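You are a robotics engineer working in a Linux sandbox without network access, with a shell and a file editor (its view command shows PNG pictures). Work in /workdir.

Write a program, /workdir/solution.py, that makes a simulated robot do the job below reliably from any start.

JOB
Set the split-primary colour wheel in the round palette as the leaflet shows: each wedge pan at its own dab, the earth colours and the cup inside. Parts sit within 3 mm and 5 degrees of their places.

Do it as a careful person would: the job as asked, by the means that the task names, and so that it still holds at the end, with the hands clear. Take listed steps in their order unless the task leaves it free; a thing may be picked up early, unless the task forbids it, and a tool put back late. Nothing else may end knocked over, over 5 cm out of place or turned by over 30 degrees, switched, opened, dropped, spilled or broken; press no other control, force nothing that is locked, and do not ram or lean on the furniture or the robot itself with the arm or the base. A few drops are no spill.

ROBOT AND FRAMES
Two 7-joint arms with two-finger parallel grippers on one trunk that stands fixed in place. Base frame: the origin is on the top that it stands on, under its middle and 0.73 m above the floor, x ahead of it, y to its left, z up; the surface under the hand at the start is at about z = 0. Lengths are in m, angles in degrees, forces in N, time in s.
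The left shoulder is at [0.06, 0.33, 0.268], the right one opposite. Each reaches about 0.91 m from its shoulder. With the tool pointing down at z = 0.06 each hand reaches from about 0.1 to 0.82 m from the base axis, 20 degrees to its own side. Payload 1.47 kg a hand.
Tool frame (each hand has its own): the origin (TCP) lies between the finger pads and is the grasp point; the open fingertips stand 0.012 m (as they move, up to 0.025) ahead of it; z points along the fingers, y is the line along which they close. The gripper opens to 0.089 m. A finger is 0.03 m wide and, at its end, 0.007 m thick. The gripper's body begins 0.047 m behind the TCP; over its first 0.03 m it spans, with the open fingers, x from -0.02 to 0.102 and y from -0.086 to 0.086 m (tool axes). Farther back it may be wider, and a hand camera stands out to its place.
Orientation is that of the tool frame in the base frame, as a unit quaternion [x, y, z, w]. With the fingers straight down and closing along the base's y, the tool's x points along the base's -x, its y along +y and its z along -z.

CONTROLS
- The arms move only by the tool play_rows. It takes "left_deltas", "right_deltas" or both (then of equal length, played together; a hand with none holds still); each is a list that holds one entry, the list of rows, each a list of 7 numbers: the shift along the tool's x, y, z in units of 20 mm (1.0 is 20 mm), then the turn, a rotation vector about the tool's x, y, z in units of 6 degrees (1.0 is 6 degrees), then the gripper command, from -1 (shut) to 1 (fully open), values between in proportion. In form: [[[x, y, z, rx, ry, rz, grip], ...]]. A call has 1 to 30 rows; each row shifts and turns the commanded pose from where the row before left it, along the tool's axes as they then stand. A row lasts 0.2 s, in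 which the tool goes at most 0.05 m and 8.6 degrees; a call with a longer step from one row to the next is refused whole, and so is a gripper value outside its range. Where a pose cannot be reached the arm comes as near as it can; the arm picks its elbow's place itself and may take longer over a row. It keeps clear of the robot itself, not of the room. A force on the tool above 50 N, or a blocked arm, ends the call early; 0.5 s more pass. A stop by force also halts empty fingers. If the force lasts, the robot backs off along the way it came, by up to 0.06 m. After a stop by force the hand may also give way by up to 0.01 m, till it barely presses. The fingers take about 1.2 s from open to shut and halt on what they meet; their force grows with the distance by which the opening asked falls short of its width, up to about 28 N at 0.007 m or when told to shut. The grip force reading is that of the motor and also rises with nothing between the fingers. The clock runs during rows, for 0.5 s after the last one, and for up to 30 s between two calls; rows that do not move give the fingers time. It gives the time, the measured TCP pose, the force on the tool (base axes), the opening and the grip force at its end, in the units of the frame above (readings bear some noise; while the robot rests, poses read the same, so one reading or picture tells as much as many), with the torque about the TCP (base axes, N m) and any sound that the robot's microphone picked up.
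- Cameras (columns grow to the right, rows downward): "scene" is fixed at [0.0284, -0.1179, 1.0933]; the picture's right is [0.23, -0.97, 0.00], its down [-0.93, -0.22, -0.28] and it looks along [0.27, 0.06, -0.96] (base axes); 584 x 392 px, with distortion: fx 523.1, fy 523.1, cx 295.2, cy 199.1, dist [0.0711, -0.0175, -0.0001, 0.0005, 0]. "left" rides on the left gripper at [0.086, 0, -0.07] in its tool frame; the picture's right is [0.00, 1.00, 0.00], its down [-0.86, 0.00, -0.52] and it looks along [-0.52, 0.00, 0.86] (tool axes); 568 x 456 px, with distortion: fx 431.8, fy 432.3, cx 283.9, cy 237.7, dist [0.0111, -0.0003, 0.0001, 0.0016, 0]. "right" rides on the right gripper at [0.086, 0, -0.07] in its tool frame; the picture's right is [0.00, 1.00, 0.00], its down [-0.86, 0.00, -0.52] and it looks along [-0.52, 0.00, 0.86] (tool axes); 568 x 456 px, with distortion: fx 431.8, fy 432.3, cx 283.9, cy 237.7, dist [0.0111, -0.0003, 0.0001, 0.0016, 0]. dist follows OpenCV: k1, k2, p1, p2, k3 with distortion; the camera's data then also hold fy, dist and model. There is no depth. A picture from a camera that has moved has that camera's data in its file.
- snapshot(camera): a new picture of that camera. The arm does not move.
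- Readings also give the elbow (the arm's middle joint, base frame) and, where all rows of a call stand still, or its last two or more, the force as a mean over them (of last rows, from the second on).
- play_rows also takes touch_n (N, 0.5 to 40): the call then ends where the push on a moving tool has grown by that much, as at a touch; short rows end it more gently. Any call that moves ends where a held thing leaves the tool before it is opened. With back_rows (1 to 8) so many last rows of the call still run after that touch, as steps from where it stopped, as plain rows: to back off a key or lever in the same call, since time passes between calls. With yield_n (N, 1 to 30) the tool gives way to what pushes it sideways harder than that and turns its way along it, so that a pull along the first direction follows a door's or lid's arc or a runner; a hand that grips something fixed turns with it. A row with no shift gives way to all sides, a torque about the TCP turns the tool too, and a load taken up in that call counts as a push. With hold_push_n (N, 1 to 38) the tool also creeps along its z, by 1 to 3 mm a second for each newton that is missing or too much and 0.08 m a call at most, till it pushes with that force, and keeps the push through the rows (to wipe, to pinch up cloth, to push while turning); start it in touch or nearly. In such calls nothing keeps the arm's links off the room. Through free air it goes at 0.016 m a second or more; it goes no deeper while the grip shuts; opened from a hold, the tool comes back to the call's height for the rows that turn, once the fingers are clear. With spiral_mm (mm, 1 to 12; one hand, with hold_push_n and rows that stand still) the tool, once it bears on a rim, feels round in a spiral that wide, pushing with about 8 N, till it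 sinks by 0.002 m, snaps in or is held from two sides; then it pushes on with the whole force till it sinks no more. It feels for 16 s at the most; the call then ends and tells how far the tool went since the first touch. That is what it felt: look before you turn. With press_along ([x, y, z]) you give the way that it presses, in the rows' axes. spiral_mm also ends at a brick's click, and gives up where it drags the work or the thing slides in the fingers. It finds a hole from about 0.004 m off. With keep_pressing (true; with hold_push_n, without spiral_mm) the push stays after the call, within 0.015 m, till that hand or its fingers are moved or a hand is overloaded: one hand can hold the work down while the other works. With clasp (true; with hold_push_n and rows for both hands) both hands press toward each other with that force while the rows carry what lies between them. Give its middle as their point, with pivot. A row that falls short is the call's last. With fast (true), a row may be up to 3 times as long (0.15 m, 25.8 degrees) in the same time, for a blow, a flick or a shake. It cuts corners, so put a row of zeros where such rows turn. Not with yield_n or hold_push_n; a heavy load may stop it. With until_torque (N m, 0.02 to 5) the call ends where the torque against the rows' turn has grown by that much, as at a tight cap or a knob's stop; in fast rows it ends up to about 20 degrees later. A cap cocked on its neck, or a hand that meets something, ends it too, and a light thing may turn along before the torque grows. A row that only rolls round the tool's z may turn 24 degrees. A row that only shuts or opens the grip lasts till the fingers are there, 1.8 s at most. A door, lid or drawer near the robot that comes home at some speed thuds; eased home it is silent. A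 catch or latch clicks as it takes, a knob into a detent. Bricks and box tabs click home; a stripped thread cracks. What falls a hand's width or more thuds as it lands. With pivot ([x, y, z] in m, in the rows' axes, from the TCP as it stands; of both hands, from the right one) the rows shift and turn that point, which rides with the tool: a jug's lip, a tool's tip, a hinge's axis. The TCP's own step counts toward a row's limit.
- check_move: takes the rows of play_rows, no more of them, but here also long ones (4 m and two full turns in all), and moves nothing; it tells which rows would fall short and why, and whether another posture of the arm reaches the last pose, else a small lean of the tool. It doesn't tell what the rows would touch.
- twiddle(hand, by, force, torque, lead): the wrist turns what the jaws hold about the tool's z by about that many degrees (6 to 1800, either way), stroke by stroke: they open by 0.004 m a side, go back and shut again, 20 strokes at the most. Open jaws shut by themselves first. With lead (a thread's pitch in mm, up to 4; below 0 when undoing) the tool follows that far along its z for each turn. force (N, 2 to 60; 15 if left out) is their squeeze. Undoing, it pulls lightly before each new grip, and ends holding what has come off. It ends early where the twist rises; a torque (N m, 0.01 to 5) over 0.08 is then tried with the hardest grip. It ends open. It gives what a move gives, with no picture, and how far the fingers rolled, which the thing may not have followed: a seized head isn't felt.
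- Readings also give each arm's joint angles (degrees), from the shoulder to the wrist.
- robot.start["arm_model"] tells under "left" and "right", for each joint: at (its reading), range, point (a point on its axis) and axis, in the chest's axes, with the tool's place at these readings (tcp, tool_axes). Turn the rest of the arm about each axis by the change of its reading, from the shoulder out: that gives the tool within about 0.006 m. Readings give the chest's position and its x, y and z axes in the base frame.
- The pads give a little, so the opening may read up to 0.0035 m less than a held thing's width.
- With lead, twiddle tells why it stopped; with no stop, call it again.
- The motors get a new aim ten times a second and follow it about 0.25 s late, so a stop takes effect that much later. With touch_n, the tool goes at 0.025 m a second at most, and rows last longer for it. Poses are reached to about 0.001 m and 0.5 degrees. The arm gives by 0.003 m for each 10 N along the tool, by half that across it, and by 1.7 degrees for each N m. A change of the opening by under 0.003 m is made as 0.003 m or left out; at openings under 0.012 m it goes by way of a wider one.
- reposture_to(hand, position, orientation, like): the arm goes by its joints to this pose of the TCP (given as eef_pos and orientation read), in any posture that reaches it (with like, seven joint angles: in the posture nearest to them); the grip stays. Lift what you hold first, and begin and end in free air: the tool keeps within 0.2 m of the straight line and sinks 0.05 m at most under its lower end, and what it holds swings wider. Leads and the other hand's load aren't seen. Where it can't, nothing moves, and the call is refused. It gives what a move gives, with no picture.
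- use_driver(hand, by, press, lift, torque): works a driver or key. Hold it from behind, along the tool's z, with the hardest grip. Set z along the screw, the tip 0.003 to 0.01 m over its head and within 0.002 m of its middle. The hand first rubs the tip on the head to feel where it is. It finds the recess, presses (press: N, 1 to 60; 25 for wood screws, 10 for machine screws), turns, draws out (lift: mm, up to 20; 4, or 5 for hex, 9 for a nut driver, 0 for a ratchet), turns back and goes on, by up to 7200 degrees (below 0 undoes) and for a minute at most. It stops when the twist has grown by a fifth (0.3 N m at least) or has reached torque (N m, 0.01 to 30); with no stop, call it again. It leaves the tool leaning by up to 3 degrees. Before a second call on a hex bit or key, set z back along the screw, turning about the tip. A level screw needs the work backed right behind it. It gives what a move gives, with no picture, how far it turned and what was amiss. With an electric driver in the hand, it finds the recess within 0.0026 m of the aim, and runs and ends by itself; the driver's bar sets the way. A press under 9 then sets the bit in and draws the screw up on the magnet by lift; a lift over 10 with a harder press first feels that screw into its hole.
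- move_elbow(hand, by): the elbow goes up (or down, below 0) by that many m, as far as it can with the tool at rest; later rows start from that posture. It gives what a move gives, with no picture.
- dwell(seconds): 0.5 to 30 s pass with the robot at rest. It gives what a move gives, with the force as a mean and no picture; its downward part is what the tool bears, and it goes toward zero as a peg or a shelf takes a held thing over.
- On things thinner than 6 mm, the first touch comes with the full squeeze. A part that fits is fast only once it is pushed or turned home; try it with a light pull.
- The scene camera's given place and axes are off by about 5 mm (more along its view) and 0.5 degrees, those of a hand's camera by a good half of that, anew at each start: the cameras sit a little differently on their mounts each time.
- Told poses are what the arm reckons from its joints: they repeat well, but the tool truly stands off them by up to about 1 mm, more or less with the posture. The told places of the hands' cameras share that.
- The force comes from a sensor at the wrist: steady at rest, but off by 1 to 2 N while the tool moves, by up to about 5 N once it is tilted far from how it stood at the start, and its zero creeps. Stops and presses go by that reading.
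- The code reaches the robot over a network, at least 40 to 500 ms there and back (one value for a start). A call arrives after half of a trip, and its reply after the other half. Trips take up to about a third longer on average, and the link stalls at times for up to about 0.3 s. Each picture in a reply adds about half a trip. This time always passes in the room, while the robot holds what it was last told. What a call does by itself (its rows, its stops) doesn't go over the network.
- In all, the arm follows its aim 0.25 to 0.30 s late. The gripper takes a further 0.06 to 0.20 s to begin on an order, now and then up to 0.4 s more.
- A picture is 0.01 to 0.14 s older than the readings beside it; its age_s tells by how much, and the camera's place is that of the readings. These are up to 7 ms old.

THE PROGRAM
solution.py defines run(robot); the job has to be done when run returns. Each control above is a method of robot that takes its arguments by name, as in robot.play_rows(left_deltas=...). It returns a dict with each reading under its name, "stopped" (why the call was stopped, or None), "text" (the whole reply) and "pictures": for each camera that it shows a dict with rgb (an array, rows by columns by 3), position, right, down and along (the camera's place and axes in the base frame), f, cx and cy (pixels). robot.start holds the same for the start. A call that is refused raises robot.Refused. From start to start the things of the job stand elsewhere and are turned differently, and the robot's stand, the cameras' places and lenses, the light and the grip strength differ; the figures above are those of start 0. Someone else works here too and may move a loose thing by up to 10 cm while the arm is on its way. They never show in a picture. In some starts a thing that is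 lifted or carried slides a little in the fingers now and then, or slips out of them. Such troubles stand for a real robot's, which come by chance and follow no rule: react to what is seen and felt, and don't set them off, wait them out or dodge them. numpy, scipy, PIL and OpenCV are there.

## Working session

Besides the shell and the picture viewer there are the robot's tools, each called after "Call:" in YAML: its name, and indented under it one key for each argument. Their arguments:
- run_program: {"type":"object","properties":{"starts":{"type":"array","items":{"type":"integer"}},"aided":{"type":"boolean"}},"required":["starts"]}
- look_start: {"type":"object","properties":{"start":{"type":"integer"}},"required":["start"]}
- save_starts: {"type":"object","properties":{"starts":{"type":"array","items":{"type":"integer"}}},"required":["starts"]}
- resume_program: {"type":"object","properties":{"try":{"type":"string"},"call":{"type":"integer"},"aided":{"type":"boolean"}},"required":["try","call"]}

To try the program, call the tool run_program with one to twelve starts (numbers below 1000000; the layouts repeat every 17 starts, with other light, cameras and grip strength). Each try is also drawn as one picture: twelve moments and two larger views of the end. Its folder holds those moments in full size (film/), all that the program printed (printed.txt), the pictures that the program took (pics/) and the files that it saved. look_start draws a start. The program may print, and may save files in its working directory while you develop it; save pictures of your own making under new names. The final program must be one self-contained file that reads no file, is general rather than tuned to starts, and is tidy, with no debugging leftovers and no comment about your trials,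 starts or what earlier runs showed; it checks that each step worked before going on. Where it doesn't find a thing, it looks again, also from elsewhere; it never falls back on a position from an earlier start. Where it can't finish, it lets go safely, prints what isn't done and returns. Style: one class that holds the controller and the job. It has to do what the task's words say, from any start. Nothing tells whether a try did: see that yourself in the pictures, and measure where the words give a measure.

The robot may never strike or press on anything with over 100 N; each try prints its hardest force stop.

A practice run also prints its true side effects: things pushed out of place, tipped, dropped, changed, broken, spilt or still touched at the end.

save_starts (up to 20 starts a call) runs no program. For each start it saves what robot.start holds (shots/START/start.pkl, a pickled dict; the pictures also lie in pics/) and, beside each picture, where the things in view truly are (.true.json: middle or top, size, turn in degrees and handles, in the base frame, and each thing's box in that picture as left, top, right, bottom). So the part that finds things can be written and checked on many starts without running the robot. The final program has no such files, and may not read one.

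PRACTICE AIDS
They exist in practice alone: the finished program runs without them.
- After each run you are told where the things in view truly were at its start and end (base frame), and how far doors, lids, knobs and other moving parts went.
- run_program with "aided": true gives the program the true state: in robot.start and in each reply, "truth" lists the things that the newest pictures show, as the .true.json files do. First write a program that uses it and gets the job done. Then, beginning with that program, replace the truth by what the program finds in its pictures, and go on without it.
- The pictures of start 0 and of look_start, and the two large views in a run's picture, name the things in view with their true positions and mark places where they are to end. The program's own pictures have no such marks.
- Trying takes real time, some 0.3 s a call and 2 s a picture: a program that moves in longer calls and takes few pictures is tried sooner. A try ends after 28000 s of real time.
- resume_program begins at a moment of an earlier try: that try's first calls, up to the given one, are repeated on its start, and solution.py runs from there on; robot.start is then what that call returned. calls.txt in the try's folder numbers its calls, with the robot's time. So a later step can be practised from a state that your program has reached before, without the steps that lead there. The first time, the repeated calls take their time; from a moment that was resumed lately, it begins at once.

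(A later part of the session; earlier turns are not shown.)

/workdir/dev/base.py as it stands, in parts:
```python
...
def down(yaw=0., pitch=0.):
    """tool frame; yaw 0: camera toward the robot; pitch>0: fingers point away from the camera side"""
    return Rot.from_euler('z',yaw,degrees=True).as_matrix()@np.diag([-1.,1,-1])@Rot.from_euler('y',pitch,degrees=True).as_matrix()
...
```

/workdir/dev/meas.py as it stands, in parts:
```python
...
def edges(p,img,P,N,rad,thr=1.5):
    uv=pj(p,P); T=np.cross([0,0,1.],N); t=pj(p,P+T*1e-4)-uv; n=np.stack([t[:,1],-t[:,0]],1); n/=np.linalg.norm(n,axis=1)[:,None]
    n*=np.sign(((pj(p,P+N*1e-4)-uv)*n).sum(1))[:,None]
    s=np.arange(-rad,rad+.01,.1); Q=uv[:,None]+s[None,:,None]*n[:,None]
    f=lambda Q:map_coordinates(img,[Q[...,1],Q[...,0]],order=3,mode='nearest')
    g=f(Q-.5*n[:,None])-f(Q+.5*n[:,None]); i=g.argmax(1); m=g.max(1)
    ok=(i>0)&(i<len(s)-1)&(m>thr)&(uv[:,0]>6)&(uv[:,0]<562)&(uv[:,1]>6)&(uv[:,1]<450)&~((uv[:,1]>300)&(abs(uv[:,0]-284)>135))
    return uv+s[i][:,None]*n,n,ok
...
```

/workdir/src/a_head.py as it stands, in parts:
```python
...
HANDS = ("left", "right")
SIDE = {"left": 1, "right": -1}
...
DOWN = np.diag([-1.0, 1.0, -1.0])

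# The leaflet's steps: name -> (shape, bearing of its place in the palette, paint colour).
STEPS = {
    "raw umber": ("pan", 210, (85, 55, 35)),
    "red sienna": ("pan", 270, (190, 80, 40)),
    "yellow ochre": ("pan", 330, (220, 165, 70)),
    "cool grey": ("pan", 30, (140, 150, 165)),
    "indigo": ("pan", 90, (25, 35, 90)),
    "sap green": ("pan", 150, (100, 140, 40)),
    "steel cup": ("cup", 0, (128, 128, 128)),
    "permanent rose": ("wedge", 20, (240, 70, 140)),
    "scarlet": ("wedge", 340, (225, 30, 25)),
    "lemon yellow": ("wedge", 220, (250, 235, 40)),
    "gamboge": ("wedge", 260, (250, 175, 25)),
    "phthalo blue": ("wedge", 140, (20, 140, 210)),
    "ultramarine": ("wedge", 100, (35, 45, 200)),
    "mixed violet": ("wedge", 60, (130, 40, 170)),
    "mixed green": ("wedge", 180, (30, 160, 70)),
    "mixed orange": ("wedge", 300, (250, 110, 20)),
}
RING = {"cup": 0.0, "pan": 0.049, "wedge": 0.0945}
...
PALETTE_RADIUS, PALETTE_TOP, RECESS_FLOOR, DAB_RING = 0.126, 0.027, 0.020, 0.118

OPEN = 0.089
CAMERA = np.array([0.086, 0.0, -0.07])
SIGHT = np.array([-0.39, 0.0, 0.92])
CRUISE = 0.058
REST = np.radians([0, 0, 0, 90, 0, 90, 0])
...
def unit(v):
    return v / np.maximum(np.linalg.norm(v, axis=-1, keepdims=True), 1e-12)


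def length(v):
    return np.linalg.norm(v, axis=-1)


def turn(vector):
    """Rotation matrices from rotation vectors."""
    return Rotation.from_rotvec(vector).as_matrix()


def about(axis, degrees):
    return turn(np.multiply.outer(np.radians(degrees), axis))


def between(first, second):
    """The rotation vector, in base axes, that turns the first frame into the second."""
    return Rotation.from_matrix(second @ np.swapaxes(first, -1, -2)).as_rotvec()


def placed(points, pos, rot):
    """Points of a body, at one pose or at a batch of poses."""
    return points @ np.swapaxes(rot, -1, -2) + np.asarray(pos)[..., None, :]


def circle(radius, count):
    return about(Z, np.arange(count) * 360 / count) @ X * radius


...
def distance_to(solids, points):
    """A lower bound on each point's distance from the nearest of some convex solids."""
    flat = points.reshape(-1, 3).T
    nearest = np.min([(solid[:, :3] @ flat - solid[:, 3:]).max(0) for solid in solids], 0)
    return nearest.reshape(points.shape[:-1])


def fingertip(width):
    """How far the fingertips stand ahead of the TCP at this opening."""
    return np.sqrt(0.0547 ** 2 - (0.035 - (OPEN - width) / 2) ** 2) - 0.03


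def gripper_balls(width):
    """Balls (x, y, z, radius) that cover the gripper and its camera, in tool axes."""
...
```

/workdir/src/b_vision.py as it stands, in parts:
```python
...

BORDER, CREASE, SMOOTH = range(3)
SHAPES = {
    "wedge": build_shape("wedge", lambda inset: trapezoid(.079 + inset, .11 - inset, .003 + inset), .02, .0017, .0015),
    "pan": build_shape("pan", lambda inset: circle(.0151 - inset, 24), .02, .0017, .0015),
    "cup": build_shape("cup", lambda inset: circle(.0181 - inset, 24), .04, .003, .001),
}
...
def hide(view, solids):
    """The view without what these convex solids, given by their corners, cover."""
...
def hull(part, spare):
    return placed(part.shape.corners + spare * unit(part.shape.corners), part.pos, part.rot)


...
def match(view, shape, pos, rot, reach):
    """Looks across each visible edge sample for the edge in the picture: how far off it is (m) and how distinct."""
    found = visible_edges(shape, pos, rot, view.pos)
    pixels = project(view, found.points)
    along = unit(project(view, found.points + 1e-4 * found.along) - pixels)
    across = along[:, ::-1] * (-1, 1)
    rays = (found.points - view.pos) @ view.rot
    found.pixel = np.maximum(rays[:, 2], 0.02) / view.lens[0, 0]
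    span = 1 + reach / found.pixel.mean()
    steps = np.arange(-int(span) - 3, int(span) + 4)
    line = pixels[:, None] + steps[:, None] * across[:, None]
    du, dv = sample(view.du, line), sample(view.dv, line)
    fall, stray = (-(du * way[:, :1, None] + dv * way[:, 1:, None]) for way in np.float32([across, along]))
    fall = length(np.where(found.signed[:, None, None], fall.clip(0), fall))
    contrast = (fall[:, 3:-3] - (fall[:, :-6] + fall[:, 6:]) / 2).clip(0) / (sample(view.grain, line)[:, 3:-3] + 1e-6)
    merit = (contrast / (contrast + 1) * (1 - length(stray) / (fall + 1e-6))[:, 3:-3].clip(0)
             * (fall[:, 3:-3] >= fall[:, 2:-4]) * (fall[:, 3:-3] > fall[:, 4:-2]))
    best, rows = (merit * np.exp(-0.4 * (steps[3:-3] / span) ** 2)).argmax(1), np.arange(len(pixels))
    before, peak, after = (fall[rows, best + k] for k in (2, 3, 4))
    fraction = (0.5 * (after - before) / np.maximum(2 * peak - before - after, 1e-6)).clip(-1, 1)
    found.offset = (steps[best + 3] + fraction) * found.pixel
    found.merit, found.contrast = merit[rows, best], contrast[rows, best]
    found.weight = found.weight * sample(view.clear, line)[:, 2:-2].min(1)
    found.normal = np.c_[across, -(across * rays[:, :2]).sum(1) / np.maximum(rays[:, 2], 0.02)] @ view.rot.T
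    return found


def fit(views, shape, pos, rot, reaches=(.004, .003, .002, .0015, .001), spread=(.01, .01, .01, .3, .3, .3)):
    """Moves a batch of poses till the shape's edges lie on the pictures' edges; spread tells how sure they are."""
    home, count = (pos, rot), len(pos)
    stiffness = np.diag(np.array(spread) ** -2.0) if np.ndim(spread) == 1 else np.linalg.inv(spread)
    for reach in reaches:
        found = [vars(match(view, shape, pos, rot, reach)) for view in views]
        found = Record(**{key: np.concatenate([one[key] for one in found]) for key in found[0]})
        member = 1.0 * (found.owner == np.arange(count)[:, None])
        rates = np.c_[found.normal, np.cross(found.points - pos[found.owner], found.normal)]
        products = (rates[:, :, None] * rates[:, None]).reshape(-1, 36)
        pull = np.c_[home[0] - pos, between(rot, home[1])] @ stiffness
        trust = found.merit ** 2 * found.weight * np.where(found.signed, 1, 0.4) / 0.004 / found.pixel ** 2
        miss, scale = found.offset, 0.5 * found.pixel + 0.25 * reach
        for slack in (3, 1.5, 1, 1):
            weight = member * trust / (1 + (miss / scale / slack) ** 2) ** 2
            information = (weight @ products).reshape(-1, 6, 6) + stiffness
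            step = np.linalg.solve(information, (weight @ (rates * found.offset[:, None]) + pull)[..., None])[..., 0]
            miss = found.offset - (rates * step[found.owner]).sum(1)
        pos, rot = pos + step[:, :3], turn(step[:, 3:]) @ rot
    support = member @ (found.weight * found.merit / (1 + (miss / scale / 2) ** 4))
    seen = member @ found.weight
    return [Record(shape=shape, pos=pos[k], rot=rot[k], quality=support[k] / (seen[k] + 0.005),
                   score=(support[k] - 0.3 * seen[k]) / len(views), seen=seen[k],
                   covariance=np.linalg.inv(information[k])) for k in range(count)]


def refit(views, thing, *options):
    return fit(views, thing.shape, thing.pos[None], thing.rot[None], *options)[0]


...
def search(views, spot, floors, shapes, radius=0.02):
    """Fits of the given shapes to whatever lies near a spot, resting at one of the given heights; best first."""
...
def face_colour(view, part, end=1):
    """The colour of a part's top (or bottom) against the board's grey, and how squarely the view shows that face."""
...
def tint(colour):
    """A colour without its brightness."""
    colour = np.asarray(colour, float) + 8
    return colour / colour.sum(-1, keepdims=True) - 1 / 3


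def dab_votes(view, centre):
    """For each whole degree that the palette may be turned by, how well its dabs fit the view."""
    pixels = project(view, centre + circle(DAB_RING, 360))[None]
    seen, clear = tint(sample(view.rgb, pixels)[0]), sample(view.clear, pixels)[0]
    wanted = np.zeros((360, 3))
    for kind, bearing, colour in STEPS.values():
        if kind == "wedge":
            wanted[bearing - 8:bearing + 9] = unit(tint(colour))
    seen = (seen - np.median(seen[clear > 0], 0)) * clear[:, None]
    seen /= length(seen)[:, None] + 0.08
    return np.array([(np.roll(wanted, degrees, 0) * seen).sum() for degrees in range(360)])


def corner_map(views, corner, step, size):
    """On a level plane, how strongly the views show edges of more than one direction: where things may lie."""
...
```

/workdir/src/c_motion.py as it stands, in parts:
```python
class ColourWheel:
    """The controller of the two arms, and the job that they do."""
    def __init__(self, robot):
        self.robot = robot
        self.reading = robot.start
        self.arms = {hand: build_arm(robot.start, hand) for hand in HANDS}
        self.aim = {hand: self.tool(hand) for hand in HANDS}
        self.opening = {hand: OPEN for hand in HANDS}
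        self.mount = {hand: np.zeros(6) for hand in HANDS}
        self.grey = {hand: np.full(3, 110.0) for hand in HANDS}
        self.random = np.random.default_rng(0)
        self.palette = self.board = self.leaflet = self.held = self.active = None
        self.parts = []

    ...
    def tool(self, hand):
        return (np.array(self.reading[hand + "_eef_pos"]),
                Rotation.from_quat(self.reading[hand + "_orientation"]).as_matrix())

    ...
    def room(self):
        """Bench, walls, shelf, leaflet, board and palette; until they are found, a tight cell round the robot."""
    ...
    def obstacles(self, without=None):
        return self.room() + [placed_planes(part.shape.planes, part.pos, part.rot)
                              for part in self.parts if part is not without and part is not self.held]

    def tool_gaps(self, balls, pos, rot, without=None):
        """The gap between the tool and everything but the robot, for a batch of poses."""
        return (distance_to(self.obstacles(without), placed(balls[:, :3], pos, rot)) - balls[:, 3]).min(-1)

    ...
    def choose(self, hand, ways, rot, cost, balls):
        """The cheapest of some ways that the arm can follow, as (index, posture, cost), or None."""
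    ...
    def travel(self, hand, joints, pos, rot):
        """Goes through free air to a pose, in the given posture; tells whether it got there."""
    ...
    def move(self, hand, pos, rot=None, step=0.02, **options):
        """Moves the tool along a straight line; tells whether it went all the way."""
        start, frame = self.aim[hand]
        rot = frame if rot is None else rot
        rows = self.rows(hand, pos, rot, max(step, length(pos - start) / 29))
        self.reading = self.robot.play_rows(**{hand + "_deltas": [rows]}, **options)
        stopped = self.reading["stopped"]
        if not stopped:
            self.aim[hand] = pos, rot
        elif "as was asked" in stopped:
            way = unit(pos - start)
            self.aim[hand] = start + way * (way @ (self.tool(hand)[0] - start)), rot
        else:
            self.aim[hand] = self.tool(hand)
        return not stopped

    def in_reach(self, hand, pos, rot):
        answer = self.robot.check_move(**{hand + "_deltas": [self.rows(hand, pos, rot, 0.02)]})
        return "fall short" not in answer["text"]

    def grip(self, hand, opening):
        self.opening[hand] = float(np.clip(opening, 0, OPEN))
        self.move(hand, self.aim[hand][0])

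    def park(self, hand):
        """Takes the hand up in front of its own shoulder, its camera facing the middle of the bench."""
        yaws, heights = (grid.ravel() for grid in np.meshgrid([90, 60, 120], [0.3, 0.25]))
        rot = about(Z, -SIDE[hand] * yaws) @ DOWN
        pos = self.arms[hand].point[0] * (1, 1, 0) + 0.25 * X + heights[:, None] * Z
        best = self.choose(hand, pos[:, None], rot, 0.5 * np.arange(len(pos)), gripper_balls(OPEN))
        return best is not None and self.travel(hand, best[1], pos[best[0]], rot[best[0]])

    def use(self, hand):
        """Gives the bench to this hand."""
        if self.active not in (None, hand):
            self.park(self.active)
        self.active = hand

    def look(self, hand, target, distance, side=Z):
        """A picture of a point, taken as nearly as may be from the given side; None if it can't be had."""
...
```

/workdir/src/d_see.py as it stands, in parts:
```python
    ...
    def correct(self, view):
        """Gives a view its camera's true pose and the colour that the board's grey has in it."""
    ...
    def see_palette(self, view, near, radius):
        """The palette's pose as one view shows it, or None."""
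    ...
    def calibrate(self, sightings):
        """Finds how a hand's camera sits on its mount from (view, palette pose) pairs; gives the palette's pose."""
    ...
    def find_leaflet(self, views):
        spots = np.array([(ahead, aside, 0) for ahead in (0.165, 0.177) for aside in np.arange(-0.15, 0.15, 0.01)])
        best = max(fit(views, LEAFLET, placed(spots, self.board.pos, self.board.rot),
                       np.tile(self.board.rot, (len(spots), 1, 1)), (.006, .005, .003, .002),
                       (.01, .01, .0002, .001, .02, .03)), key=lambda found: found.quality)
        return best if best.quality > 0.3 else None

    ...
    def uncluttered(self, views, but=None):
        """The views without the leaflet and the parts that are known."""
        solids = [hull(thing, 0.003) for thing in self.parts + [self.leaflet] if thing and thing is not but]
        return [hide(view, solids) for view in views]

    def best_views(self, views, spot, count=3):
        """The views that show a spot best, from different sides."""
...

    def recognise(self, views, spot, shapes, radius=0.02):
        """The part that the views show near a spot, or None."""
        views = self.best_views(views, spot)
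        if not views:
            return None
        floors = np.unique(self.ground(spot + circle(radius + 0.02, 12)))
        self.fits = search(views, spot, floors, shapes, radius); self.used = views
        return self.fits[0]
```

View /workdir/v/a.png

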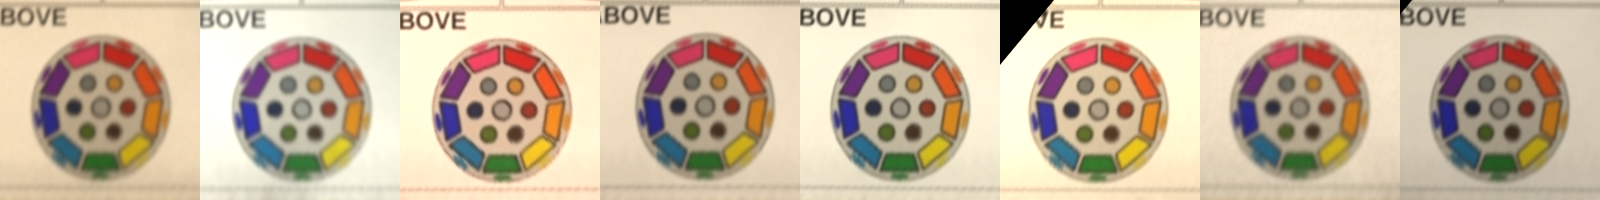

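```bash
cd /workdir && python - <<'E'
import re
p='src/a_head.py'; s=open(p).read()
for n,c in {"raw umber":(66,46,24),"red sienna":(141,55,25),"yellow ochre":(183,135,53),"cool grey":(114,119,120),"indigo":(35,43,79),"sap green":(82,106,26),"steel cup":(55,55,52),"permanent rose":(206,64,114),"scarlet":(179,28,17),"lemon yellow":(202,187,10),"gamboge":(220,148,8),"phthalo blue":(15,109,153),"ultramarine":(33,37,166),"mixed violet":(103,33,128),"mixed green":(26,127,40),"mixed orange":(207,87,18)}.items():
    s=re.sub(r'("%s": \("\w+", \d+, )\(.*?\)'%n,lambda m:m[1]+str(c),s)
s=s.replace("paint colour).","paint in percent of the board's grey).")
s=s.replace("CRUISE = 0.058","CRUISE, HOVER = 0.058, 0.072")
s=s.replace('''def placed(points''','''def levelling(up):
    """The least rotation that makes a direction point straight up."""
    return turn(unit(np.cross(up, Z)) * np.arccos(np.clip(up[..., 2:], -1, 1)))


def placed(points''',1)
open(p,'w').write(s)

p='src/b_vision.py'; s=open(p).read()
a=s.index('    support = member @'); b=s.index('def refit')
s=s[:a]+'''    support = found.merit / (1 + (miss / scale / 2) ** 4)
    weight = found.weight[:, None] * np.c_[np.ones(len(miss)), (unit(found.normal * (1, 1, 0)) @ circle(1, 16).T) ** 6]
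    seen = member @ weight
    share = member @ (support[:, None] * weight) / (seen + 0.003)
    quality = (share[:, 0] + share.min(1)) / 2
    return [Record(shape=shape, pos=pos[k], rot=rot[k], quality=quality[k], seen=seen[k, 0],
                   score=(quality[k] - 0.25) * seen[k, 0] / len(views)) for k in range(count)]


'''+s[b:]
s=s.replace('''    stiffness = np.diag(np.array(spread) ** -2.0) if np.ndim(spread) == 1 else np.linalg.inv(spread)
''','''    stiffness = np.kron(np.eye(2), axes) / np.square(spread) @ np.kron(np.eye(2), axes.T)
''').replace("spread=(.01, .01, .01, .3, .3, .3)):","spread=(.01, .01, .01, .3, .3, .3),\n        axes=np.eye(3)):")
s=s.replace("found.merit, found.contrast = merit[rows, best], contrast[rows, best]","found.merit = merit[rows, best]")
s=s.replace('''def dab_votes''','''def paint_of(views, part):
    """The paint's colour in percent of the board's grey, as if it faced up; None if no view shows it."""
    colours, facing = map(np.array, zip(*(face_colour(view, part) for view in views)))
    if facing.max() < 0.1:
        return None
    return 100 * np.average(colours, 0, facing ** 2) / (0.55 + 0.45 * part.rot[2, 2])


def colour_miss(seen, wanted):
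    """How unlike two colours are; hue counts most, since light and glare change the rest."""
    depth = tint(seen) @ unit(tint(wanted))
    return ((length(tint(seen)) ** 2 - depth ** 2) / 0.025 ** 2 + (depth - length(tint(wanted))) ** 2 / 0.07 ** 2
            + np.log(np.sum(seen) / np.sum(wanted)) ** 2 / 0.35 ** 2)


def dab_votes''')
open(p,'w').write(s)

p='src/d_see.py'; s=open(p).read()
a=s.index('    def recognise')
s=s[:a]+'''    def rests(self, part):
        """Whether a pose is one in which a part can lie: on something, and not inside it."""
        points = placed(part.shape.edges[:, :3], part.pos, part.rot)
        over_palette = length((points - self.palette.pos)[:, :2]) < PALETTE_RADIUS
        solids = self.obstacles()
        return (distance_to(solids, points).min() < 0.004 and
                distance_to(solids, points + np.outer(over_palette, Z) * (PALETTE_TOP - RECESS_FLOOR)).min() > -0.004)

    def recognise(self, views, spot, radius):
        """The unknown part that the views show best near a spot, or None."""
        views = self.best_views(self.uncluttered(views), spot)
        if not views:
            return None
        floors = set(self.ground(spot + np.vstack([circle(radius + 0.02, 12), Z])))
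        if PALETTE_TOP in floors:
            floors |= {RECESS_FLOOR, RECESS_FLOOR + 0.02}
        fits = search(views, spot, sorted(floors), SHAPES.values(), radius)
        for found in fits:
            if found.score > 0.008 and found.quality > DOUBTFUL and self.rests(found):
                found.colour = paint_of(views, found)
                return found
        return None

    def enlist(self, part):
        """Adds a part and names all parts by their colours; of two that claim one name, the older record goes."""
        parts = [part] + self.parts
        cost = [[1e6 if one.shape.kind != kind else 8 * (one is not part) + (
            12 if one.colour is None or kind == "cup" else colour_miss(one.colour, colour))
            for kind, _, colour in STEPS.values()] for one in parts]
        self.parts = []
        for row, column in zip(*linear_sum_assignment(cost)):
            if cost[row][column] < 1e6:
                parts[row].name = list(STEPS)[column]
                self.parts.append(parts[row])

    def forget(self, part):
        self.parts = [other for other in self.parts if other is not part]
        self.last_place = part.pos * (1, 1, 0) + 0.025 * Z

    def looks(self, spot, distance, sides):
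        """Views of a spot from several sides, by whichever hand can get them."""
        hands = sorted(HANDS, key=lambda hand: length(spot - self.arms[hand].point[0]) - 0.2 * (hand == self.active))
        views = [self.look(hands[0], spot, distance, side) or self.look(hands[1], spot, distance, side)
                 for side in sides]
        return [view for view in views if view]

    def all_round(self, slope, count=3):
        return circle(slope, count) @ about(Z, self.random.uniform(0, 360)) + Z

    def inspect(self, spot):
        """Looks at a spot from close by and enlists what lies there; a part on its side is seen from both ends."""
        views = self.looks(spot, 0.18, self.all_round(0.6))
        found = self.recognise(views, spot, 0.03)
        if found and abs(found.rot[2, 2]) < 0.6:
            ends = self.looks(found.pos, 0.18, [found.rot[:, 2] + Z, Z - found.rot[:, 2]])
            squarest = sorted(views + ends, key=lambda view: unit(view.pos - found.pos) @ found.rot[:, 2])
            found = self.recognise([squarest[k] for k in {0, len(squarest) // 2, len(squarest) - 1}], found.pos, 0.015)
        if found and found.quality > LIKELY:
            self.enlist(found)

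    def detect(self, views, on_palette=False):
        """Enlists the unknown parts that the views show; doubtful ones get a closer look."""
        step, corner = 0.002, self.board.pos + (-0.34, -0.66, 0.022)
        disc = np.vstack([self.palette.pos + circle(PALETTE_RADIUS + 0.003, 32) - drop * Z for drop in (0, 0.015)])
        heat = corner_map([hide(view, [disc]) for view in self.uncluttered(views)], corner, step, (345, 660))
        if on_palette:
            spots = self.palette.pos + np.vstack([0 * Z, circle(0.085, 8)])
            heat[tuple(((spots - corner)[:, :2] / step).astype(int).T)] = 0.3
        doubtful = []
        for _ in range(45):
            if heat.max() < 0.2 or len(self.parts) == len(STEPS):
                break
            cell = np.unravel_index(heat.argmax(), heat.shape)
            cv2.circle(heat, (int(cell[1]), int(cell[0])), 12, 0, -1)
            found = self.recognise(views, corner + step * np.r_[cell, 0], 0.04)
            if found and found.quality > SURE and found.rot[2, 2] > 0.6:
                self.enlist(found)
                outline = ((hull(found, 0.016) - corner)[:, 1::-1] / step).astype(np.int32)
                cv2.fillConvexPoly(heat, cv2.convexHull(outline), 0)
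            elif found:
                doubtful.append(found)
        visited = []
        for found in sorted(doubtful, key=lambda found: -found.quality):
            if len(self.parts) < len(STEPS) and all(length(found.pos - one.pos) > 0.025 for one in self.parts + visited):
                visited.append(found)
                self.inspect(found.pos)

    def survey(self, hand, reach=1.0):
        """Views of this hand's half of the board and of the bench round it."""
        stations = [(-.12, .2, -.2, -.2), (-.12, .45, .1, .3), (.12, .45, -.1, .3), (.14, .2, -.2, -.2)]
        mirror = self.board.rot * (1, SIDE[hand], 1)
        views = [self.look(hand, self.board.pos + mirror @ (x * reach ** 2, y * reach, 0.02), 0.36, mirror @ (*side, 1))
                 for x, y, *side in stations]
        return [view for view in views if view]

    def track(self, views, part):
        """Renews a part's pose from views of it; tells whether they still show it there."""
        views = self.uncluttered(views, part)
        found = refit(views, part)
        if found.quality < (LIKELY if part.shape.kind == "cup" else SURE) - 0.06 or found.seen < 0.04:
            return False
        part.pos, part.rot = found.pos, found.rot
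        return True

    def track_palette(self, view):
        """Renews the palette's pose, and that of what is in it, from a view; tells whether the view shows it."""
        view = self.uncluttered([view])[0]
        found = refit([view], self.palette, (.004, .003, .002, .001, .0005), (.01, .01, .001, 1e-5, 1e-5, .05))
        if found.quality < 0.4 or found.seen < 0.1:
            found = self.see_palette(view, self.palette.pos, 0.13)
            if not found:
                return False
            found.rot = levelling(found.rot[:, 2]) @ found.rot
        change = found.rot @ self.palette.rot.T
        for part in self.parts:
            if part is not self.held and length(part.pos - self.palette.pos) < PALETTE_RADIUS:
                part.pos, part.rot = found.pos + change @ (part.pos - self.palette.pos), change @ part.rot
        self.palette = found
        return True

    def track_in_hand(self, view):
        """Renews the pose of the held part in the fingers, in which it may have slid or swung."""
        part, (pos, rot) = self.held, self.tool(self.active)
        part.pos, part.rot = pos + rot @ part.in_hand[0], rot @ part.in_hand[1]
        slips = np.array([(x, z, swing) for x in (0, -.005, .005) for z in (0, .005) for swing in (0, -12, 12)])
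        fits = fit([view], part.shape, part.pos + slips[:, :2] @ rot[:, ::2].T, about(rot[:, 1], slips[:, 2]) @ part.rot,
                   (.003, .002, .0015, .001, .0007), (.002, .0005, .002, .005, .1, .01), rot)
        best = max(fits, key=lambda found: found.quality - 8 * length(found.pos - part.pos))
        if best.quality > DOUBTFUL:
            part.pos, part.rot = best.pos, best.rot
            part.in_hand = rot.T @ (best.pos - pos), rot.T @ best.rot
'''
open(p,'w').write(s)
p='src/c_motion.py'; s=open(p).read()
s=s.replace("self.held = self.active = None","self.held = self.active = self.last_place = None")
open(p,'w').write(s)
p='src/b_vision.py'; s=open(p).read()
s=s.replace("BORDER, CREASE, SMOOTH = range(3)","BORDER, CREASE, SMOOTH = range(3)\nDOUBTFUL, LIKELY, SURE = 0.3, 0.34, 0.48")
s+='''
def ways_to_hold(shape):
    """Tool frames in the part's axes, with the least and greatest width between the jaws and a cost."""
    if shape.is_round:
        across = 2 * shape.planes[0, 3]
        jaws = [(axis, across, across, 0) for axis in circle(1, 24)]
    else:
        jaws = [(X, .031, .031, 0), (-X, .031, .031, 0), (Y, .049, .072, 1.5), (-Y, .049, .072, 1.5)]
    jaws += [(axis, shape.height, shape.height, 3) for axis in (Z, -Z)]
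    for axis, least, most, cost in jaws:
        ahead = X if abs(axis[2]) > 0.5 else -Z
        for frame in about(axis, np.arange(0, 360, 15)) @ np.c_[np.cross(axis, ahead), axis, ahead]:
            yield frame, least, most, cost


def purposes(shape, frame, plain, up_now):
    """What a hold may serve for: (into the palette?, the part's axis that will point up, tips' height, cost)."""
    back, lean = -frame[:, 2], np.degrees(np.arccos(np.clip(-frame[2, 2], -1, 1)))
    if plain and lean < 1:
        yield from ((True, Z, shape.height / 2 + rise, 300 * rise) for rise in (.0005, .0025, .0045))
    if abs(frame[2, 1]) < 0.5:
        for rest in (0, 15, 30):
            if rest <= lean < rest + 65:
                yield False, about(unit(np.cross(Z, back)), rest) @ Z, .004, 10 + rest / 12
        if (shape.is_round or not plain) and 25 < lean < 155:
            yield False, unit(back * (1, 1, 0)), .004, 20
    yield False, up_now, .004, 22


def holds(part):
    """Every hold on a part that covers enough of it and keeps the gripper off the ground, now and at putting down."""
    shape, up_now, found = part.shape, part.rot[2], []
    for frame, least, most, cost in ways_to_hold(shape):
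        steep = -frame[:, 2] @ up_now
        if steep < 0.42:
            continue
        width = (least + most) / 2
        balls = gripper_balls(width)
        for final, up, height, extra in purposes(shape, frame, cost == 0, up_now):
            tips = 0.008 * frame[:, 2]
            for axis in [up] if final else [up_now, up]:
                tips = tips + axis * max(0, (shape.corners @ axis).min() + height
                                         + 0.015 * abs(frame[:, 0] @ axis) - tips @ axis)
            pos = tips - fingertip(width) * frame[:, 2]
            spine = (np.outer(np.linspace(-0.4, 0.5, 10), shape.height * Z) - tips) @ frame
            cover = np.mean((abs(spine[:, 0]) < 0.014) & (spine[:, 2] < -0.001))
            lowest = (placed(balls[:, :3], pos, frame) @ up - balls[:, 3]).min() - (shape.corners @ up).min()
            if cover > 0.25 and lowest > 0.003:
                found.append(Record(pos=pos, rot=frame, least=least, most=most, final=final, up=up,
                                    cost=cost + extra + (1 - steep) + (1 - cover) + 2 * abs(frame[:, 1] @ up_now)))
    return found

'''
open(p,'w').write(s)
E
cat > src/e_job.py <<'E'

    # ---- handling

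    def place_of(self, name):
        kind, bearing, _ = STEPS[name]
        rot = self.palette.rot @ about(Z, bearing)
        return self.palette.pos + rot @ (RING[kind], 0, RECESS_FLOOR - PALETTE_TOP + SHAPES[kind].height / 2), rot

    def is_seated(self, part):
        pos, rot = self.place_of(part.name)
        twist = np.cross(part.rot[:, 2], Z) if part.shape.is_round else between(rot, part.rot)
        return length(part.pos - pos) < 0.0022 and part.rot[2, 2] > 0 and np.degrees(length(twist)) < 4

    def upward(self, pos, rot, rise):
        """Straight ways that come down to some tool poses without moving along the line on which the jaws close."""
        way = Z - rot[:, :, 1] * rot[:, 2, 1:2]
        return pos[:, None] + np.linspace(1, 0, 3)[:, None] * (way * (rise / way[:, 2])[:, None])[:, None]

    def plan_seating(self, hand, part, in_hand, width):
        """The way down into a part's place for the hand that holds it so, or None."""
        pos, rot = self.place_of(part.name)
        rot = about(Z, np.arange(0, 360, 15 if part.shape.is_round else 360)) @ rot @ in_hand[1].T
        pos, balls = pos - rot @ in_hand[0], gripper_balls(width + RELEASE)
        gap = self.tool_gaps(balls, pos, rot, part)
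        ways = self.upward(pos, rot, HOVER - RECESS_FLOOR)
        best = self.choose(hand, ways, rot, np.where(gap > 0, 300 * np.maximum(0, 0.0025 - gap), np.inf), balls)
        return best and Record(joints=best[1], way=ways[best[0]], rot=rot[best[0]], cost=best[2])

    def plan_pick(self, part, aside=False):
        """The best hand and hold for a part: one that takes it to its place, else one that leaves it better placed."""
        if part.shape.is_round and abs(part.rot[2, 2]) < 0.99:
            level = unit(np.cross(Z, part.rot[:, 2]))
            part.rot = np.c_[level, np.cross(part.rot[:, 2], level), part.rot[:, 2]]
        options = [hold for hold in holds(part) if not (aside and hold.final)]
        rise = HOVER - min(hull(part, 0)[:, 2].min(), PALETTE_TOP)
        best = None
        for final, most in sorted({(hold.final, hold.most) for hold in options}, reverse=True):
            group = [hold for hold in options if (hold.final, hold.most) == (final, most)]
            cost = np.array([hold.cost for hold in group])
            if best and best.cost < cost.min():
                continue
            pos = placed(np.array([hold.pos for hold in group]), part.pos, part.rot)
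            rot = part.rot @ np.array([hold.rot for hold in group])
            ways, spares = self.upward(pos, rot, rise), np.array([0.016, 0.009, 0.005])
            shut = self.tool_gaps(gripper_balls((group[0].least + most) / 2), pos, rot, part)
            gaps = np.array([np.minimum(shut, self.tool_gaps(gripper_balls(most + spare), ways, rot[:, None], part).min(1))
                             for spare in spares])
            risk = np.where(gaps > 0.001, 400 * np.maximum(0, 0.005 - gaps), np.inf) + 0.008 / spares[:, None]
            for hand in HANDS:
                total = cost + risk.min(0) + length(part.pos - self.arms[hand].point[0]) + 0.1 * (hand != self.active)
                for other, spot, frame in self.failed:
                    total += 6 * (other == hand) * (length(pos - spot) < 0.01) * (length(between(frame, rot)) < 0.3)
                if final:
                    for side in [0] if part.shape.is_round else [1, -1]:
                        alike = [k for k, hold in enumerate(group) if side * hold.rot[0, 1] >= 0]
                        hold = group[alike[0]]
                        seating = self.plan_seating(hand, part, (-hold.rot.T @ hold.pos, hold.rot.T), most)
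                        total[alike] += seating.cost if seating else np.inf
                total[total > (best.cost if best else np.inf)] = np.inf
                found = self.choose(hand, ways, rot, total, gripper_balls(most + 0.016))
                if found and not (best and best.cost < found[2]):
                    k = found[0]
                    best = Record(hand=hand, hold=group[k], joints=found[1], cost=found[2], way=ways[k], rot=rot[k],
                                  opening=most + spares[risk[:, k].argmin()])
        return best

    def plan_setting_down(self, up):
        """The way down to a free, level spot at which the held part's given axis points up, or None."""
        hand, part = self.active, self.held
        spots = placed(np.mgrid[-.24:.27:.03, -.6:.61:.03, 0:1].reshape(3, -1).T, self.board.pos, self.board.rot)
        ground = self.ground(spots[:, None] + circle(0.05, 12))
        spots = (spots + ground[:, :1] * Z)[(np.ptp(ground, axis=1) == 0) & (ground[:, 0] < PALETTE_TOP)]
        others = np.array([one.pos for one in self.parts if one is not part] + self.blocked + [self.palette.pos])
        space = length((spots[:, None] - others)[..., :2]).min(1)
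        reach = length((spots - self.arms[hand].point[0])[:, :2])
        cost = (25 * np.maximum(0, 0.11 - space) + 15 * np.maximum(0, abs(reach - 0.39) - 0.07)
                + 12 * np.maximum(0, 0.13 - distance_to(self.room(), spots + 0.15 * Z))
                + length(spots - self.tool(hand)[0]) + length(spots - self.palette.pos))
        chosen = [k for k in np.argsort(cost) if space[k] > 0.075][:20]
        level = levelling(part.in_hand[1] @ up @ DOWN) @ DOWN
        depth = (placed(part.shape.corners, *part.in_hand) @ level[2]).min()
        rot = np.tile(about(Z, np.arange(0, 360, 20)) @ level, (len(chosen), 1, 1))
        pos = np.repeat(spots[chosen], 18, 0) - rot @ part.in_hand[0] * (1, 1, 0) - depth * Z
        ways = self.upward(pos, rot, HOVER - np.repeat(spots[chosen, 2], 18))
        balls = gripper_balls(min(OPEN, self.width(hand) + 0.02))
        free = self.tool_gaps(balls, ways, rot[:, None]).min(1) > 0.001
        best = self.choose(hand, ways, rot, np.where(free, np.repeat(cost[chosen], 18), np.inf), balls)
        return best and Record(joints=best[1], way=ways[best[0]], rot=rot[best[0]])

    def lower(self, hand, pos, step=0.005):
        """Feels its way to a point; gives how far short of it the tool stays, and the force that it met."""
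        calm = np.array(self.reading[hand + "_force"])
        for _ in range(3):
            before = self.tool(hand)[0]
            if self.move(hand, pos, step=step, touch_n=5) or "as was asked" not in self.reading["stopped"]:
                break
            if length(self.reading[hand + "_force"] - calm) > 2 or length(self.tool(hand)[0] - before) < 0.001:
                break
            step = min(step, 0.001)
        return length(self.aim[hand][0] - pos), self.reading[hand + "_force"] - calm

    def still_held(self):
        """Whether the part is in the fingers; if it has left them, it is to be looked for under them."""
        if self.held and self.width(self.active) < self.opening[self.active] + 0.003:
            self.held.pos = self.tool(self.active)[0]
            self.forget(self.held)
            self.held = None
        return self.held is not None

    def rise(self, hand):
        """Lifts the tool, with its load, clear of everything that lies on the bench."""
        pos, rot = self.aim[hand]
        balls = gripper_balls(self.width(hand))
        lowest = (placed(balls[:, :3], pos, rot)[:, 2] - balls[:, 3]).min()
        if self.held:
            lowest = min(lowest, placed(placed(self.held.shape.corners, *self.held.in_hand), pos, rot)[:, 2].min())
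        if lowest < HOVER - 0.004:
            self.move(hand, self.upward(pos[None], rot[None], np.array([HOVER - lowest]))[0, 0], step=0.012)

    def pick(self, part, plan):
        """Takes a part up, after a last look at it from just above; tells whether it is in the hand."""
        hand, hold = plan.hand, plan.hold
        self.use(hand)
        self.failed.append((hand, plan.way[-1], plan.rot))
        self.grip(hand, plan.opening)
        if not self.travel(hand, plan.joints, plan.way[0], plan.rot):
            return False
        before = part.rot
        if not self.track([self.snap(hand)], part):
            self.failed.pop()
            self.forget(part)
            return False
        if min(before[2, 2], part.rot[2, 2]) > 0.996:
            part.rot = levelling(part.rot[:, 2]) @ part.rot
            flat = self.ground(part.pos) + part.shape.height / 2
            part.pos[2] = flat if abs(part.pos[2] - flat) < 0.003 else part.pos[2]
        pos, rot = part.pos + part.rot @ hold.pos, part.rot @ hold.rot
        above = pos + 0.6 * (plan.way[0] - plan.way[-1])
        if not (self.in_reach(hand, pos, rot) and self.move(hand, above, rot, touch_n=8)):
            return False
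        if self.lower(hand, pos)[0] < 0.002:
            self.grip(hand, hold.least - SQUEEZE)
            if hold.least - 0.004 < self.width(hand) < hold.most + 0.003:
                tool_pos, tool_rot = self.tool(hand)
                part.in_hand = tool_rot.T @ (part.pos - tool_pos) * (1, 0, 1), hold.rot.T
                self.held = part
                self.rise(hand)
                return self.still_held() and bool(self.failed.pop())
            self.grip(hand, plan.opening)
        self.rise(hand)
        self.forget(part)
        return False

    def release(self, spare):
        """Lets the held part go where it stands, draws back and sees how it has come to lie."""
        hand, part = self.active, self.held
        pos, rot = self.tool(hand)
        part.pos, part.rot = pos + rot @ part.in_hand[0], rot @ part.in_hand[1]
        self.grip(hand, self.width(hand) + spare)
        self.held = None
        self.rise(hand)
        return part

    def set_down(self, up):
        """Puts the held part on a free spot with the given axis up, or else as it hangs in the hand."""
        hand = self.active
        for _ in range(4):
            if not self.still_held():
                return
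            hanging = self.held.in_hand[1].T @ -Z
            plans = (self.plan_setting_down(unit(up + share * (hanging - up))) for share in (0, 0.15, 0.3, 1))
            plan = next(filter(None, plans), None)
            if not plan:
                break
            if self.travel(hand, plan.joints, plan.way[0], plan.rot) and self.still_held():
                if self.lower(hand, plan.way[-1] + 0.004 * Z)[0] < 0.005:
                    self.lower(hand, plan.way[-1] - 0.001 * Z, 0.0015)
                    if self.still_held():
                        part = self.release(0.02)
                        self.forget(part)
                        self.inspect(part.pos)
                self.rise(hand)
            if self.held:
                self.blocked.append(plan.way[-1])
        if self.still_held():
            raise RuntimeError("there is no free spot for the " + self.held.name)

    def seat(self):
        """Carries the held part over its place and lowers it in, guided by the camera and by touch."""
        hand, part = self.active, self.held
        arrived = False
        for _ in range(5):
            if not arrived:
                plan = self.plan_seating(hand, part, part.in_hand, self.width(hand))
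                arrived = plan and self.travel(hand, plan.joints, plan.way[0], plan.rot)
            if not (self.still_held() and arrived):
                return
            view = self.snap(hand)
            if not self.still_held():
                return
            self.track_in_hand(view)
            if not self.track_palette(view):
                view, arrived = self.look(hand, self.palette.pos, 0.36), False
                if view:
                    self.track_palette(view)
                continue
            pos, rot = self.place_of(part.name)
            rot = (levelling(part.rot[:, 2]) @ part.rot if part.shape.is_round else rot) @ part.in_hand[1].T
            pos = pos - rot @ part.in_hand[0]
            if self.tool_gaps(gripper_balls(self.width(hand) + RELEASE), pos, rot) < -0.001:
                return
            if not (self.in_reach(hand, pos, rot) and self.move(hand, pos + (HOVER - RECESS_FLOOR - 0.005) * Z, rot)):
                return
            self.lower(hand, pos + 0.011 * Z)
            for _ in range(3):
                short, force = self.lower(hand, pos - 0.0005 * Z, 0.0015)
                if not self.still_held():
                    return
                if short < 0.0025:
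                    return self.confirm(self.release(RELEASE))
                if short > 0.009 or length(force[:2]) < 0.7:
                    break
                nudge = 0.0007 * unit(force * (1, 1, 0))
                pos = pos + nudge
                self.move(hand, self.aim[hand][0] + nudge + 0.001 * Z)
            self.rise(hand)

    def confirm(self, part):
        """Looks whether a part that was just let go sits in its place; if that is in doubt, looks closer."""
        view = self.snap(self.active)
        self.track_palette(view)
        if not (self.track([view], part) and self.is_seated(part)):
            self.forget(part)
            self.inspect(part.pos)

    def handle(self, part):
        """Takes a part one step on: into its place, upright, or to where it can be got at."""
        plan = self.plan_pick(part)
        if not plan:
            near = [one for one in self.parts if one is not part and length(one.pos - part.pos) < 0.08]
            for part in sorted(near, key=lambda one: length(one.pos - part.pos) + self.is_seated(one)):
                plan = self.plan_pick(part, aside=True)
                if plan:
                    break
        if not plan:
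            self.forget(part)
        elif self.pick(part, plan):
            if plan.hold.final:
                self.seat()
            if self.still_held():
                self.rise(plan.hand)
                self.set_down(plan.hold.up)
        self.rise(self.active)

    # ---- the job

    def named(self, name):
        return next((part for part in self.parts if part.name == name), None)

    def hunt(self, name):
        """Looks for a missing part: round where a part was last lost, then all over the bench."""
        for stage in range(3):
            if stage == 0 and self.last_place is not None:
                views = self.looks(self.last_place, 0.32, self.all_round(0.4))
            else:
                views = [view for hand in HANDS for view in self.survey(hand, 0.8 + 0.2 * stage)]
                views += self.looks(self.palette.pos, 0.28, self.all_round(0.45))
            if views:
                any(map(self.track_palette, self.best_views(views, self.palette.pos)))
                self.detect(views, on_palette=True)
            if self.named(name):
                break
        return self.named(name)

    def set(self, name):
        self.failed, self.blocked = [], []
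        for _ in range(14):
            part = self.named(name) or self.hunt(name)
            if not part:
                raise RuntimeError("the %s is nowhere to be seen" % name)
            if self.is_seated(part):
                return
            self.handle(part)
        raise RuntimeError("the %s would not go into its place" % name)

    def find_palette(self):
        """Raises and parks both hands and finds the palette roughly; gives the views taken."""
        for hand in HANDS:
            pos = self.aim[hand][0]
            self.move(hand, np.r_[pos[:2], max(pos[2], 0.33)])
        for hand in sorted(HANDS, key=lambda hand: -SIDE[hand] * self.aim[hand][0][1]):
            self.park(hand)
        views = [self.snap(hand) for hand in HANDS]
        ahead = np.mean([arm.point[0] for arm in self.arms.values()], 0) * (1, 1, 0) + 0.3 * X
        for hand, aside in (("right", 0), ("left", 0.25), ("right", -0.25), (None, 0)):
            sightings = list(filter(None, (self.see_palette(view, ahead, 0.45) for view in views)))
            if sightings:
                self.palette = max(sightings, key=lambda found: found.score)
                return views
            if hand:
                views += filter(None, [self.look(hand, ahead + aside * Y, 0.42, Z - 0.4 * X)])
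        raise RuntimeError("the palette is nowhere to be seen")

    def take_stock(self):
        """Finds the palette, the leaflet and the parts, and calibrates both hand cameras on the palette."""
        views = self.find_palette()
        for hand in HANDS:
            self.board = Record(pos=self.palette.pos * (1, 1, 0), rot=levelling(self.palette.rot[:, 2]) @ self.palette.rot)
            sides = np.array([(0, .5, 1), (.7, 0, 1), (0, -.3, 1), (-.2, 0, 1)]) * (1, SIDE[hand], 1)
            views += filter(None, [self.look(hand, self.palette.pos, 0.27, side) for side in sides])
            views += self.survey(hand)
            sightings = [(view, self.see_palette(view, self.palette.pos, 0.03)) for view in views if view.hand == hand]
            sightings = [(view, seen) for view, seen in sightings if seen and seen.seen > 1]
            if len(sightings) < 2:
                raise RuntimeError("the %s camera does not show the palette" % hand)
            self.palette = self.calibrate(sightings)
        views = [self.correct(view) for view in views]
        self.leaflet = self.find_leaflet(views)
        self.detect(views)

    def review(self):
        """Looks the finished wheel over from three sides; parts that aren't where they were put are forgotten."""
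        views = self.looks(self.palette.pos + 0.01 * Z, 0.28, self.all_round(0.4))
        if any(map(self.track_palette, views)):
            for part in list(self.parts):
                if not self.track(views, part):
                    self.forget(part)

    def undone(self):
        return [name for name in STEPS if not (self.named(name) and self.is_seated(self.named(name)))]

    def work(self):
        self.take_stock()
        for _ in range(3):
            for name in STEPS:
                self.set(name)
            self.review()
            if not self.undone():
                return

    def finish(self):
        """Sets down whatever is still held, and takes the hands clear."""
        if self.active:
            if self.still_held():
                self.lower(self.active, self.aim[self.active][0] * (1, 1, 0) + 0.03 * Z)
                self.release(0.01)
            self.rise(self.active)
            self.park(self.active)

    def run(self):
        try:
            self.work()
        except (RuntimeError, self.robot.Refused) as trouble:
            print("Stopped:", trouble)
        finally:
            self.finish()
        print("Not done: " + ", ".join(self.undone()) if self.undone() else "The colour wheel is set.")


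def run(robot):
    ColourWheel(robot).run()
E
sed -i 's/^OPEN = 0.089/OPEN, SQUEEZE, RELEASE = 0.089, 0.008, 0.006/' src/a_head.py
sed -i 's/^        self.parts = \[\]$/        self.parts, self.failed, self.blocked = [], [], []/' src/c_motion.py
cat > dev/trace.py <<'E'


# ======== development trace
import pickle, sys, time, traceback
np.set_printoptions(precision=1, suppress=True, linewidth=200)
def run(robot):
    out = open('trace.txt', 'w'); log = []; G = globals(); flags = []
    def say(*a, flag=False):
        line = '%4.0f #%d ' % (s.reading['t'], len(log) - 1) + ' '.join(str(x) for x in a)
        print(line, file=out, flush=True)
        if flag: flags.append(line)
    tilt = lambda r: round(float(np.degrees(np.arccos(np.clip(r[2, 2], -1, 1)))), 1)
    def desc(f): return f and '%s %s t%s q%.2f s%.0f c%s' % (f.shape.kind, f.pos * 1e3, tilt(f.rot), f.quality, f.score * 1e3, None if getattr(f, 'colour', None) is None else f.colour.round())
    class W:
        n = 0
        def __getattr__(w, k):
            f = getattr(robot, k)
            if k in ('start', 'Refused'): return f
            def call(**a):
                try: r = f(**a)
                except robot.Refused as e: say('REFUSED', k, str(e)[:150], flag=True); raise
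                W.n += 1
                if k == 'snapshot':
                    p = dict(r['pictures'][a['camera']]); p['rgb'] = cv2.imencode('.png', p['rgb'])[1]
                    tag = [x.name for x in traceback.extract_stack() if x.name in ('find_palette', 'take_stock', 'survey', 'inspect', 'pick', 'seat', 'confirm', 'hunt', 'review', 'set_down')][-1]
                    snap = lambda t: t and {k: (v.kind if k == 'shape' else pickle.loads(pickle.dumps(v))) for k, v in vars(t).items()}
                    log.append(dict(tag=tag, hand=a['camera'], pic=p, reading={k: v for k, v in s.reading.items() if k not in ('truth', 'pictures')}, truth=r.get('truth'), call=W.n,
                                    state=dict(parts=[snap(t) for t in s.parts], palette=snap(s.palette), board=snap(s.board), leaflet=snap(s.leaflet), held=s.held and s.held.name, mount=dict(s.mount), grey=dict(s.grey))))
                elif k == 'check_move':
                    if 'fall short' in r['text']: say('CHECK', r['text'][:200], flag=True)
                elif r['stopped'] and 'as was asked' not in r['stopped']: say('STOP', k, W.n, r['stopped'][:150], r[(s.active or 'left') + '_eef_pos'], flag=True)
                if 'sound' in str(r.get('text')) or 'heard' in str(r.get('text')): say('SOUND', [l for l in r['text'].split('\n') if 'sound' in l or 'heard' in l], flag=True)
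                return r
            return call
    s = ColourWheel(W())
    def wrap(name, after):
        f = getattr(s, name)
        def g(*a, **k):
            t = time.process_time(); pre = s.held and s.held.in_hand, [getattr(x, 'pos', None) for x in a], s.palette
            r = f(*a, **k); after(r, a, pre, time.process_time() - t); return r
        setattr(s, name, g)
    fit0 = G['fit']; last = []
    def fit1(*a, **k): last[:] = fit0(*a, **k); return list(last)
    G['fit'] = fit1
    wrap('calibrate', lambda r, a, p, t: say('cal', len(a[0]), r.pos * 1e3, round(np.degrees(between(np.eye(3), r.rot)[2]), 2), s.mount[a[0][0][0].hand] * 1e3))
    wrap('find_leaflet', lambda r, a, p, t: say('leaflet', desc(r), flag=not r))
    wrap('recognise', lambda r, a, p, t: say('  rec', (a[1][:2] * 1e3).round(), desc(r)))
    wrap('enlist', lambda r, a, p, t: say('  enlist', getattr(a[0], 'name', None), len(s.parts)))
    wrap('forget', lambda r, a, p, t: say('forget', a[0].name, sys._getframe(2).f_code.co_name, flag=sys._getframe(2).f_code.co_name != 'set_down'))
    wrap('plan_pick', lambda r, a, p, t: say('PLAN', a[0].name, tilt(a[0].rot), r and '%s final %s cost %.1f w %.3f open %.3f tooltilt %.0f up %s' % (r.hand, r.hold.final, r.cost, r.hold.most, r.opening, 180 - tilt(r.rot), r.hold.up), 'cpu %.1f' % t, flag=not r))
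    wrap('plan_setting_down', lambda r, a, p, t: say('  spot', r and (r.way[-1] * 1e3, 180 - tilt(r.rot), np.degrees(r.joints).round()), flag=not r))
    wrap('track', lambda r, a, p, t: say('  track', a[1].name, r, 'q%.2f' % last[0].quality, 'moved', (last[0].pos - p[1][1]) * 1e3, 'tilt', tilt(last[0].rot), *(['off', (a[1].pos - s.place_of(a[1].name)[0]) * 1e3] if length(a[1].pos - s.place_of(a[1].name)[0]) < .02 else [])))
    wrap('track_palette', lambda r, a, p, t: say('  pal', r, 'q%.2f' % last[0].quality, (s.palette.pos - p[2].pos) * 1e3, flag=not r or length(s.palette.pos - p[2].pos) > .003))
    wrap('track_in_hand', lambda r, a, p, t: say('  inhand', 'q%.2f' % max(f.quality for f in last), (s.held.in_hand[0] - p[0][0]) * 1e3, np.degrees(between(p[0][1], s.held.in_hand[1])), s.width(s.active), flag=length(s.held.in_hand[0] - p[0][0]) > .002))
    wrap('lower', lambda r, a, p, t: r[0] > 1e-4 and say('  lower', sys._getframe(2).f_code.co_name, 'short %.1f' % (r[0] * 1e3), r[1], flag=r[0] > .0025))
    wrap('travel', lambda r, a, p, t: r or say('NO TRAVEL', a[0], np.degrees(a[1]).round(), flag=True))
    wrap('look', lambda r, a, p, t: r or say('NO LOOK', a[:2]))
    wrap('pick', lambda r, a, p, t: r or say('NO PICK', a[0].name, s.width(a[1].hand), flag=True))
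    try: s.run()
    finally:
        G['fit'] = fit0
        pickle.dump(dict(start={k: v for k, v in robot.start.items() if k != 'pictures'}, log=log), open('log.pkl', 'wb'))
        print('\n'.join(flags[:14])); print('pics', len(log), 'cpu', round(time.process_time()))
E
cat > mk.sh <<'E'
cat src/*.py > solution.py; [ "$1" = final ] || cat dev/trace.py >> solution.py; python -c "import solution"
E
sh mk.sh; df -h /workdir | tail -1; du -sh runs/008_start1
```

```text
/dev/vda        252G  1.8G   80G   3% /
26M	runs/008_start1
```

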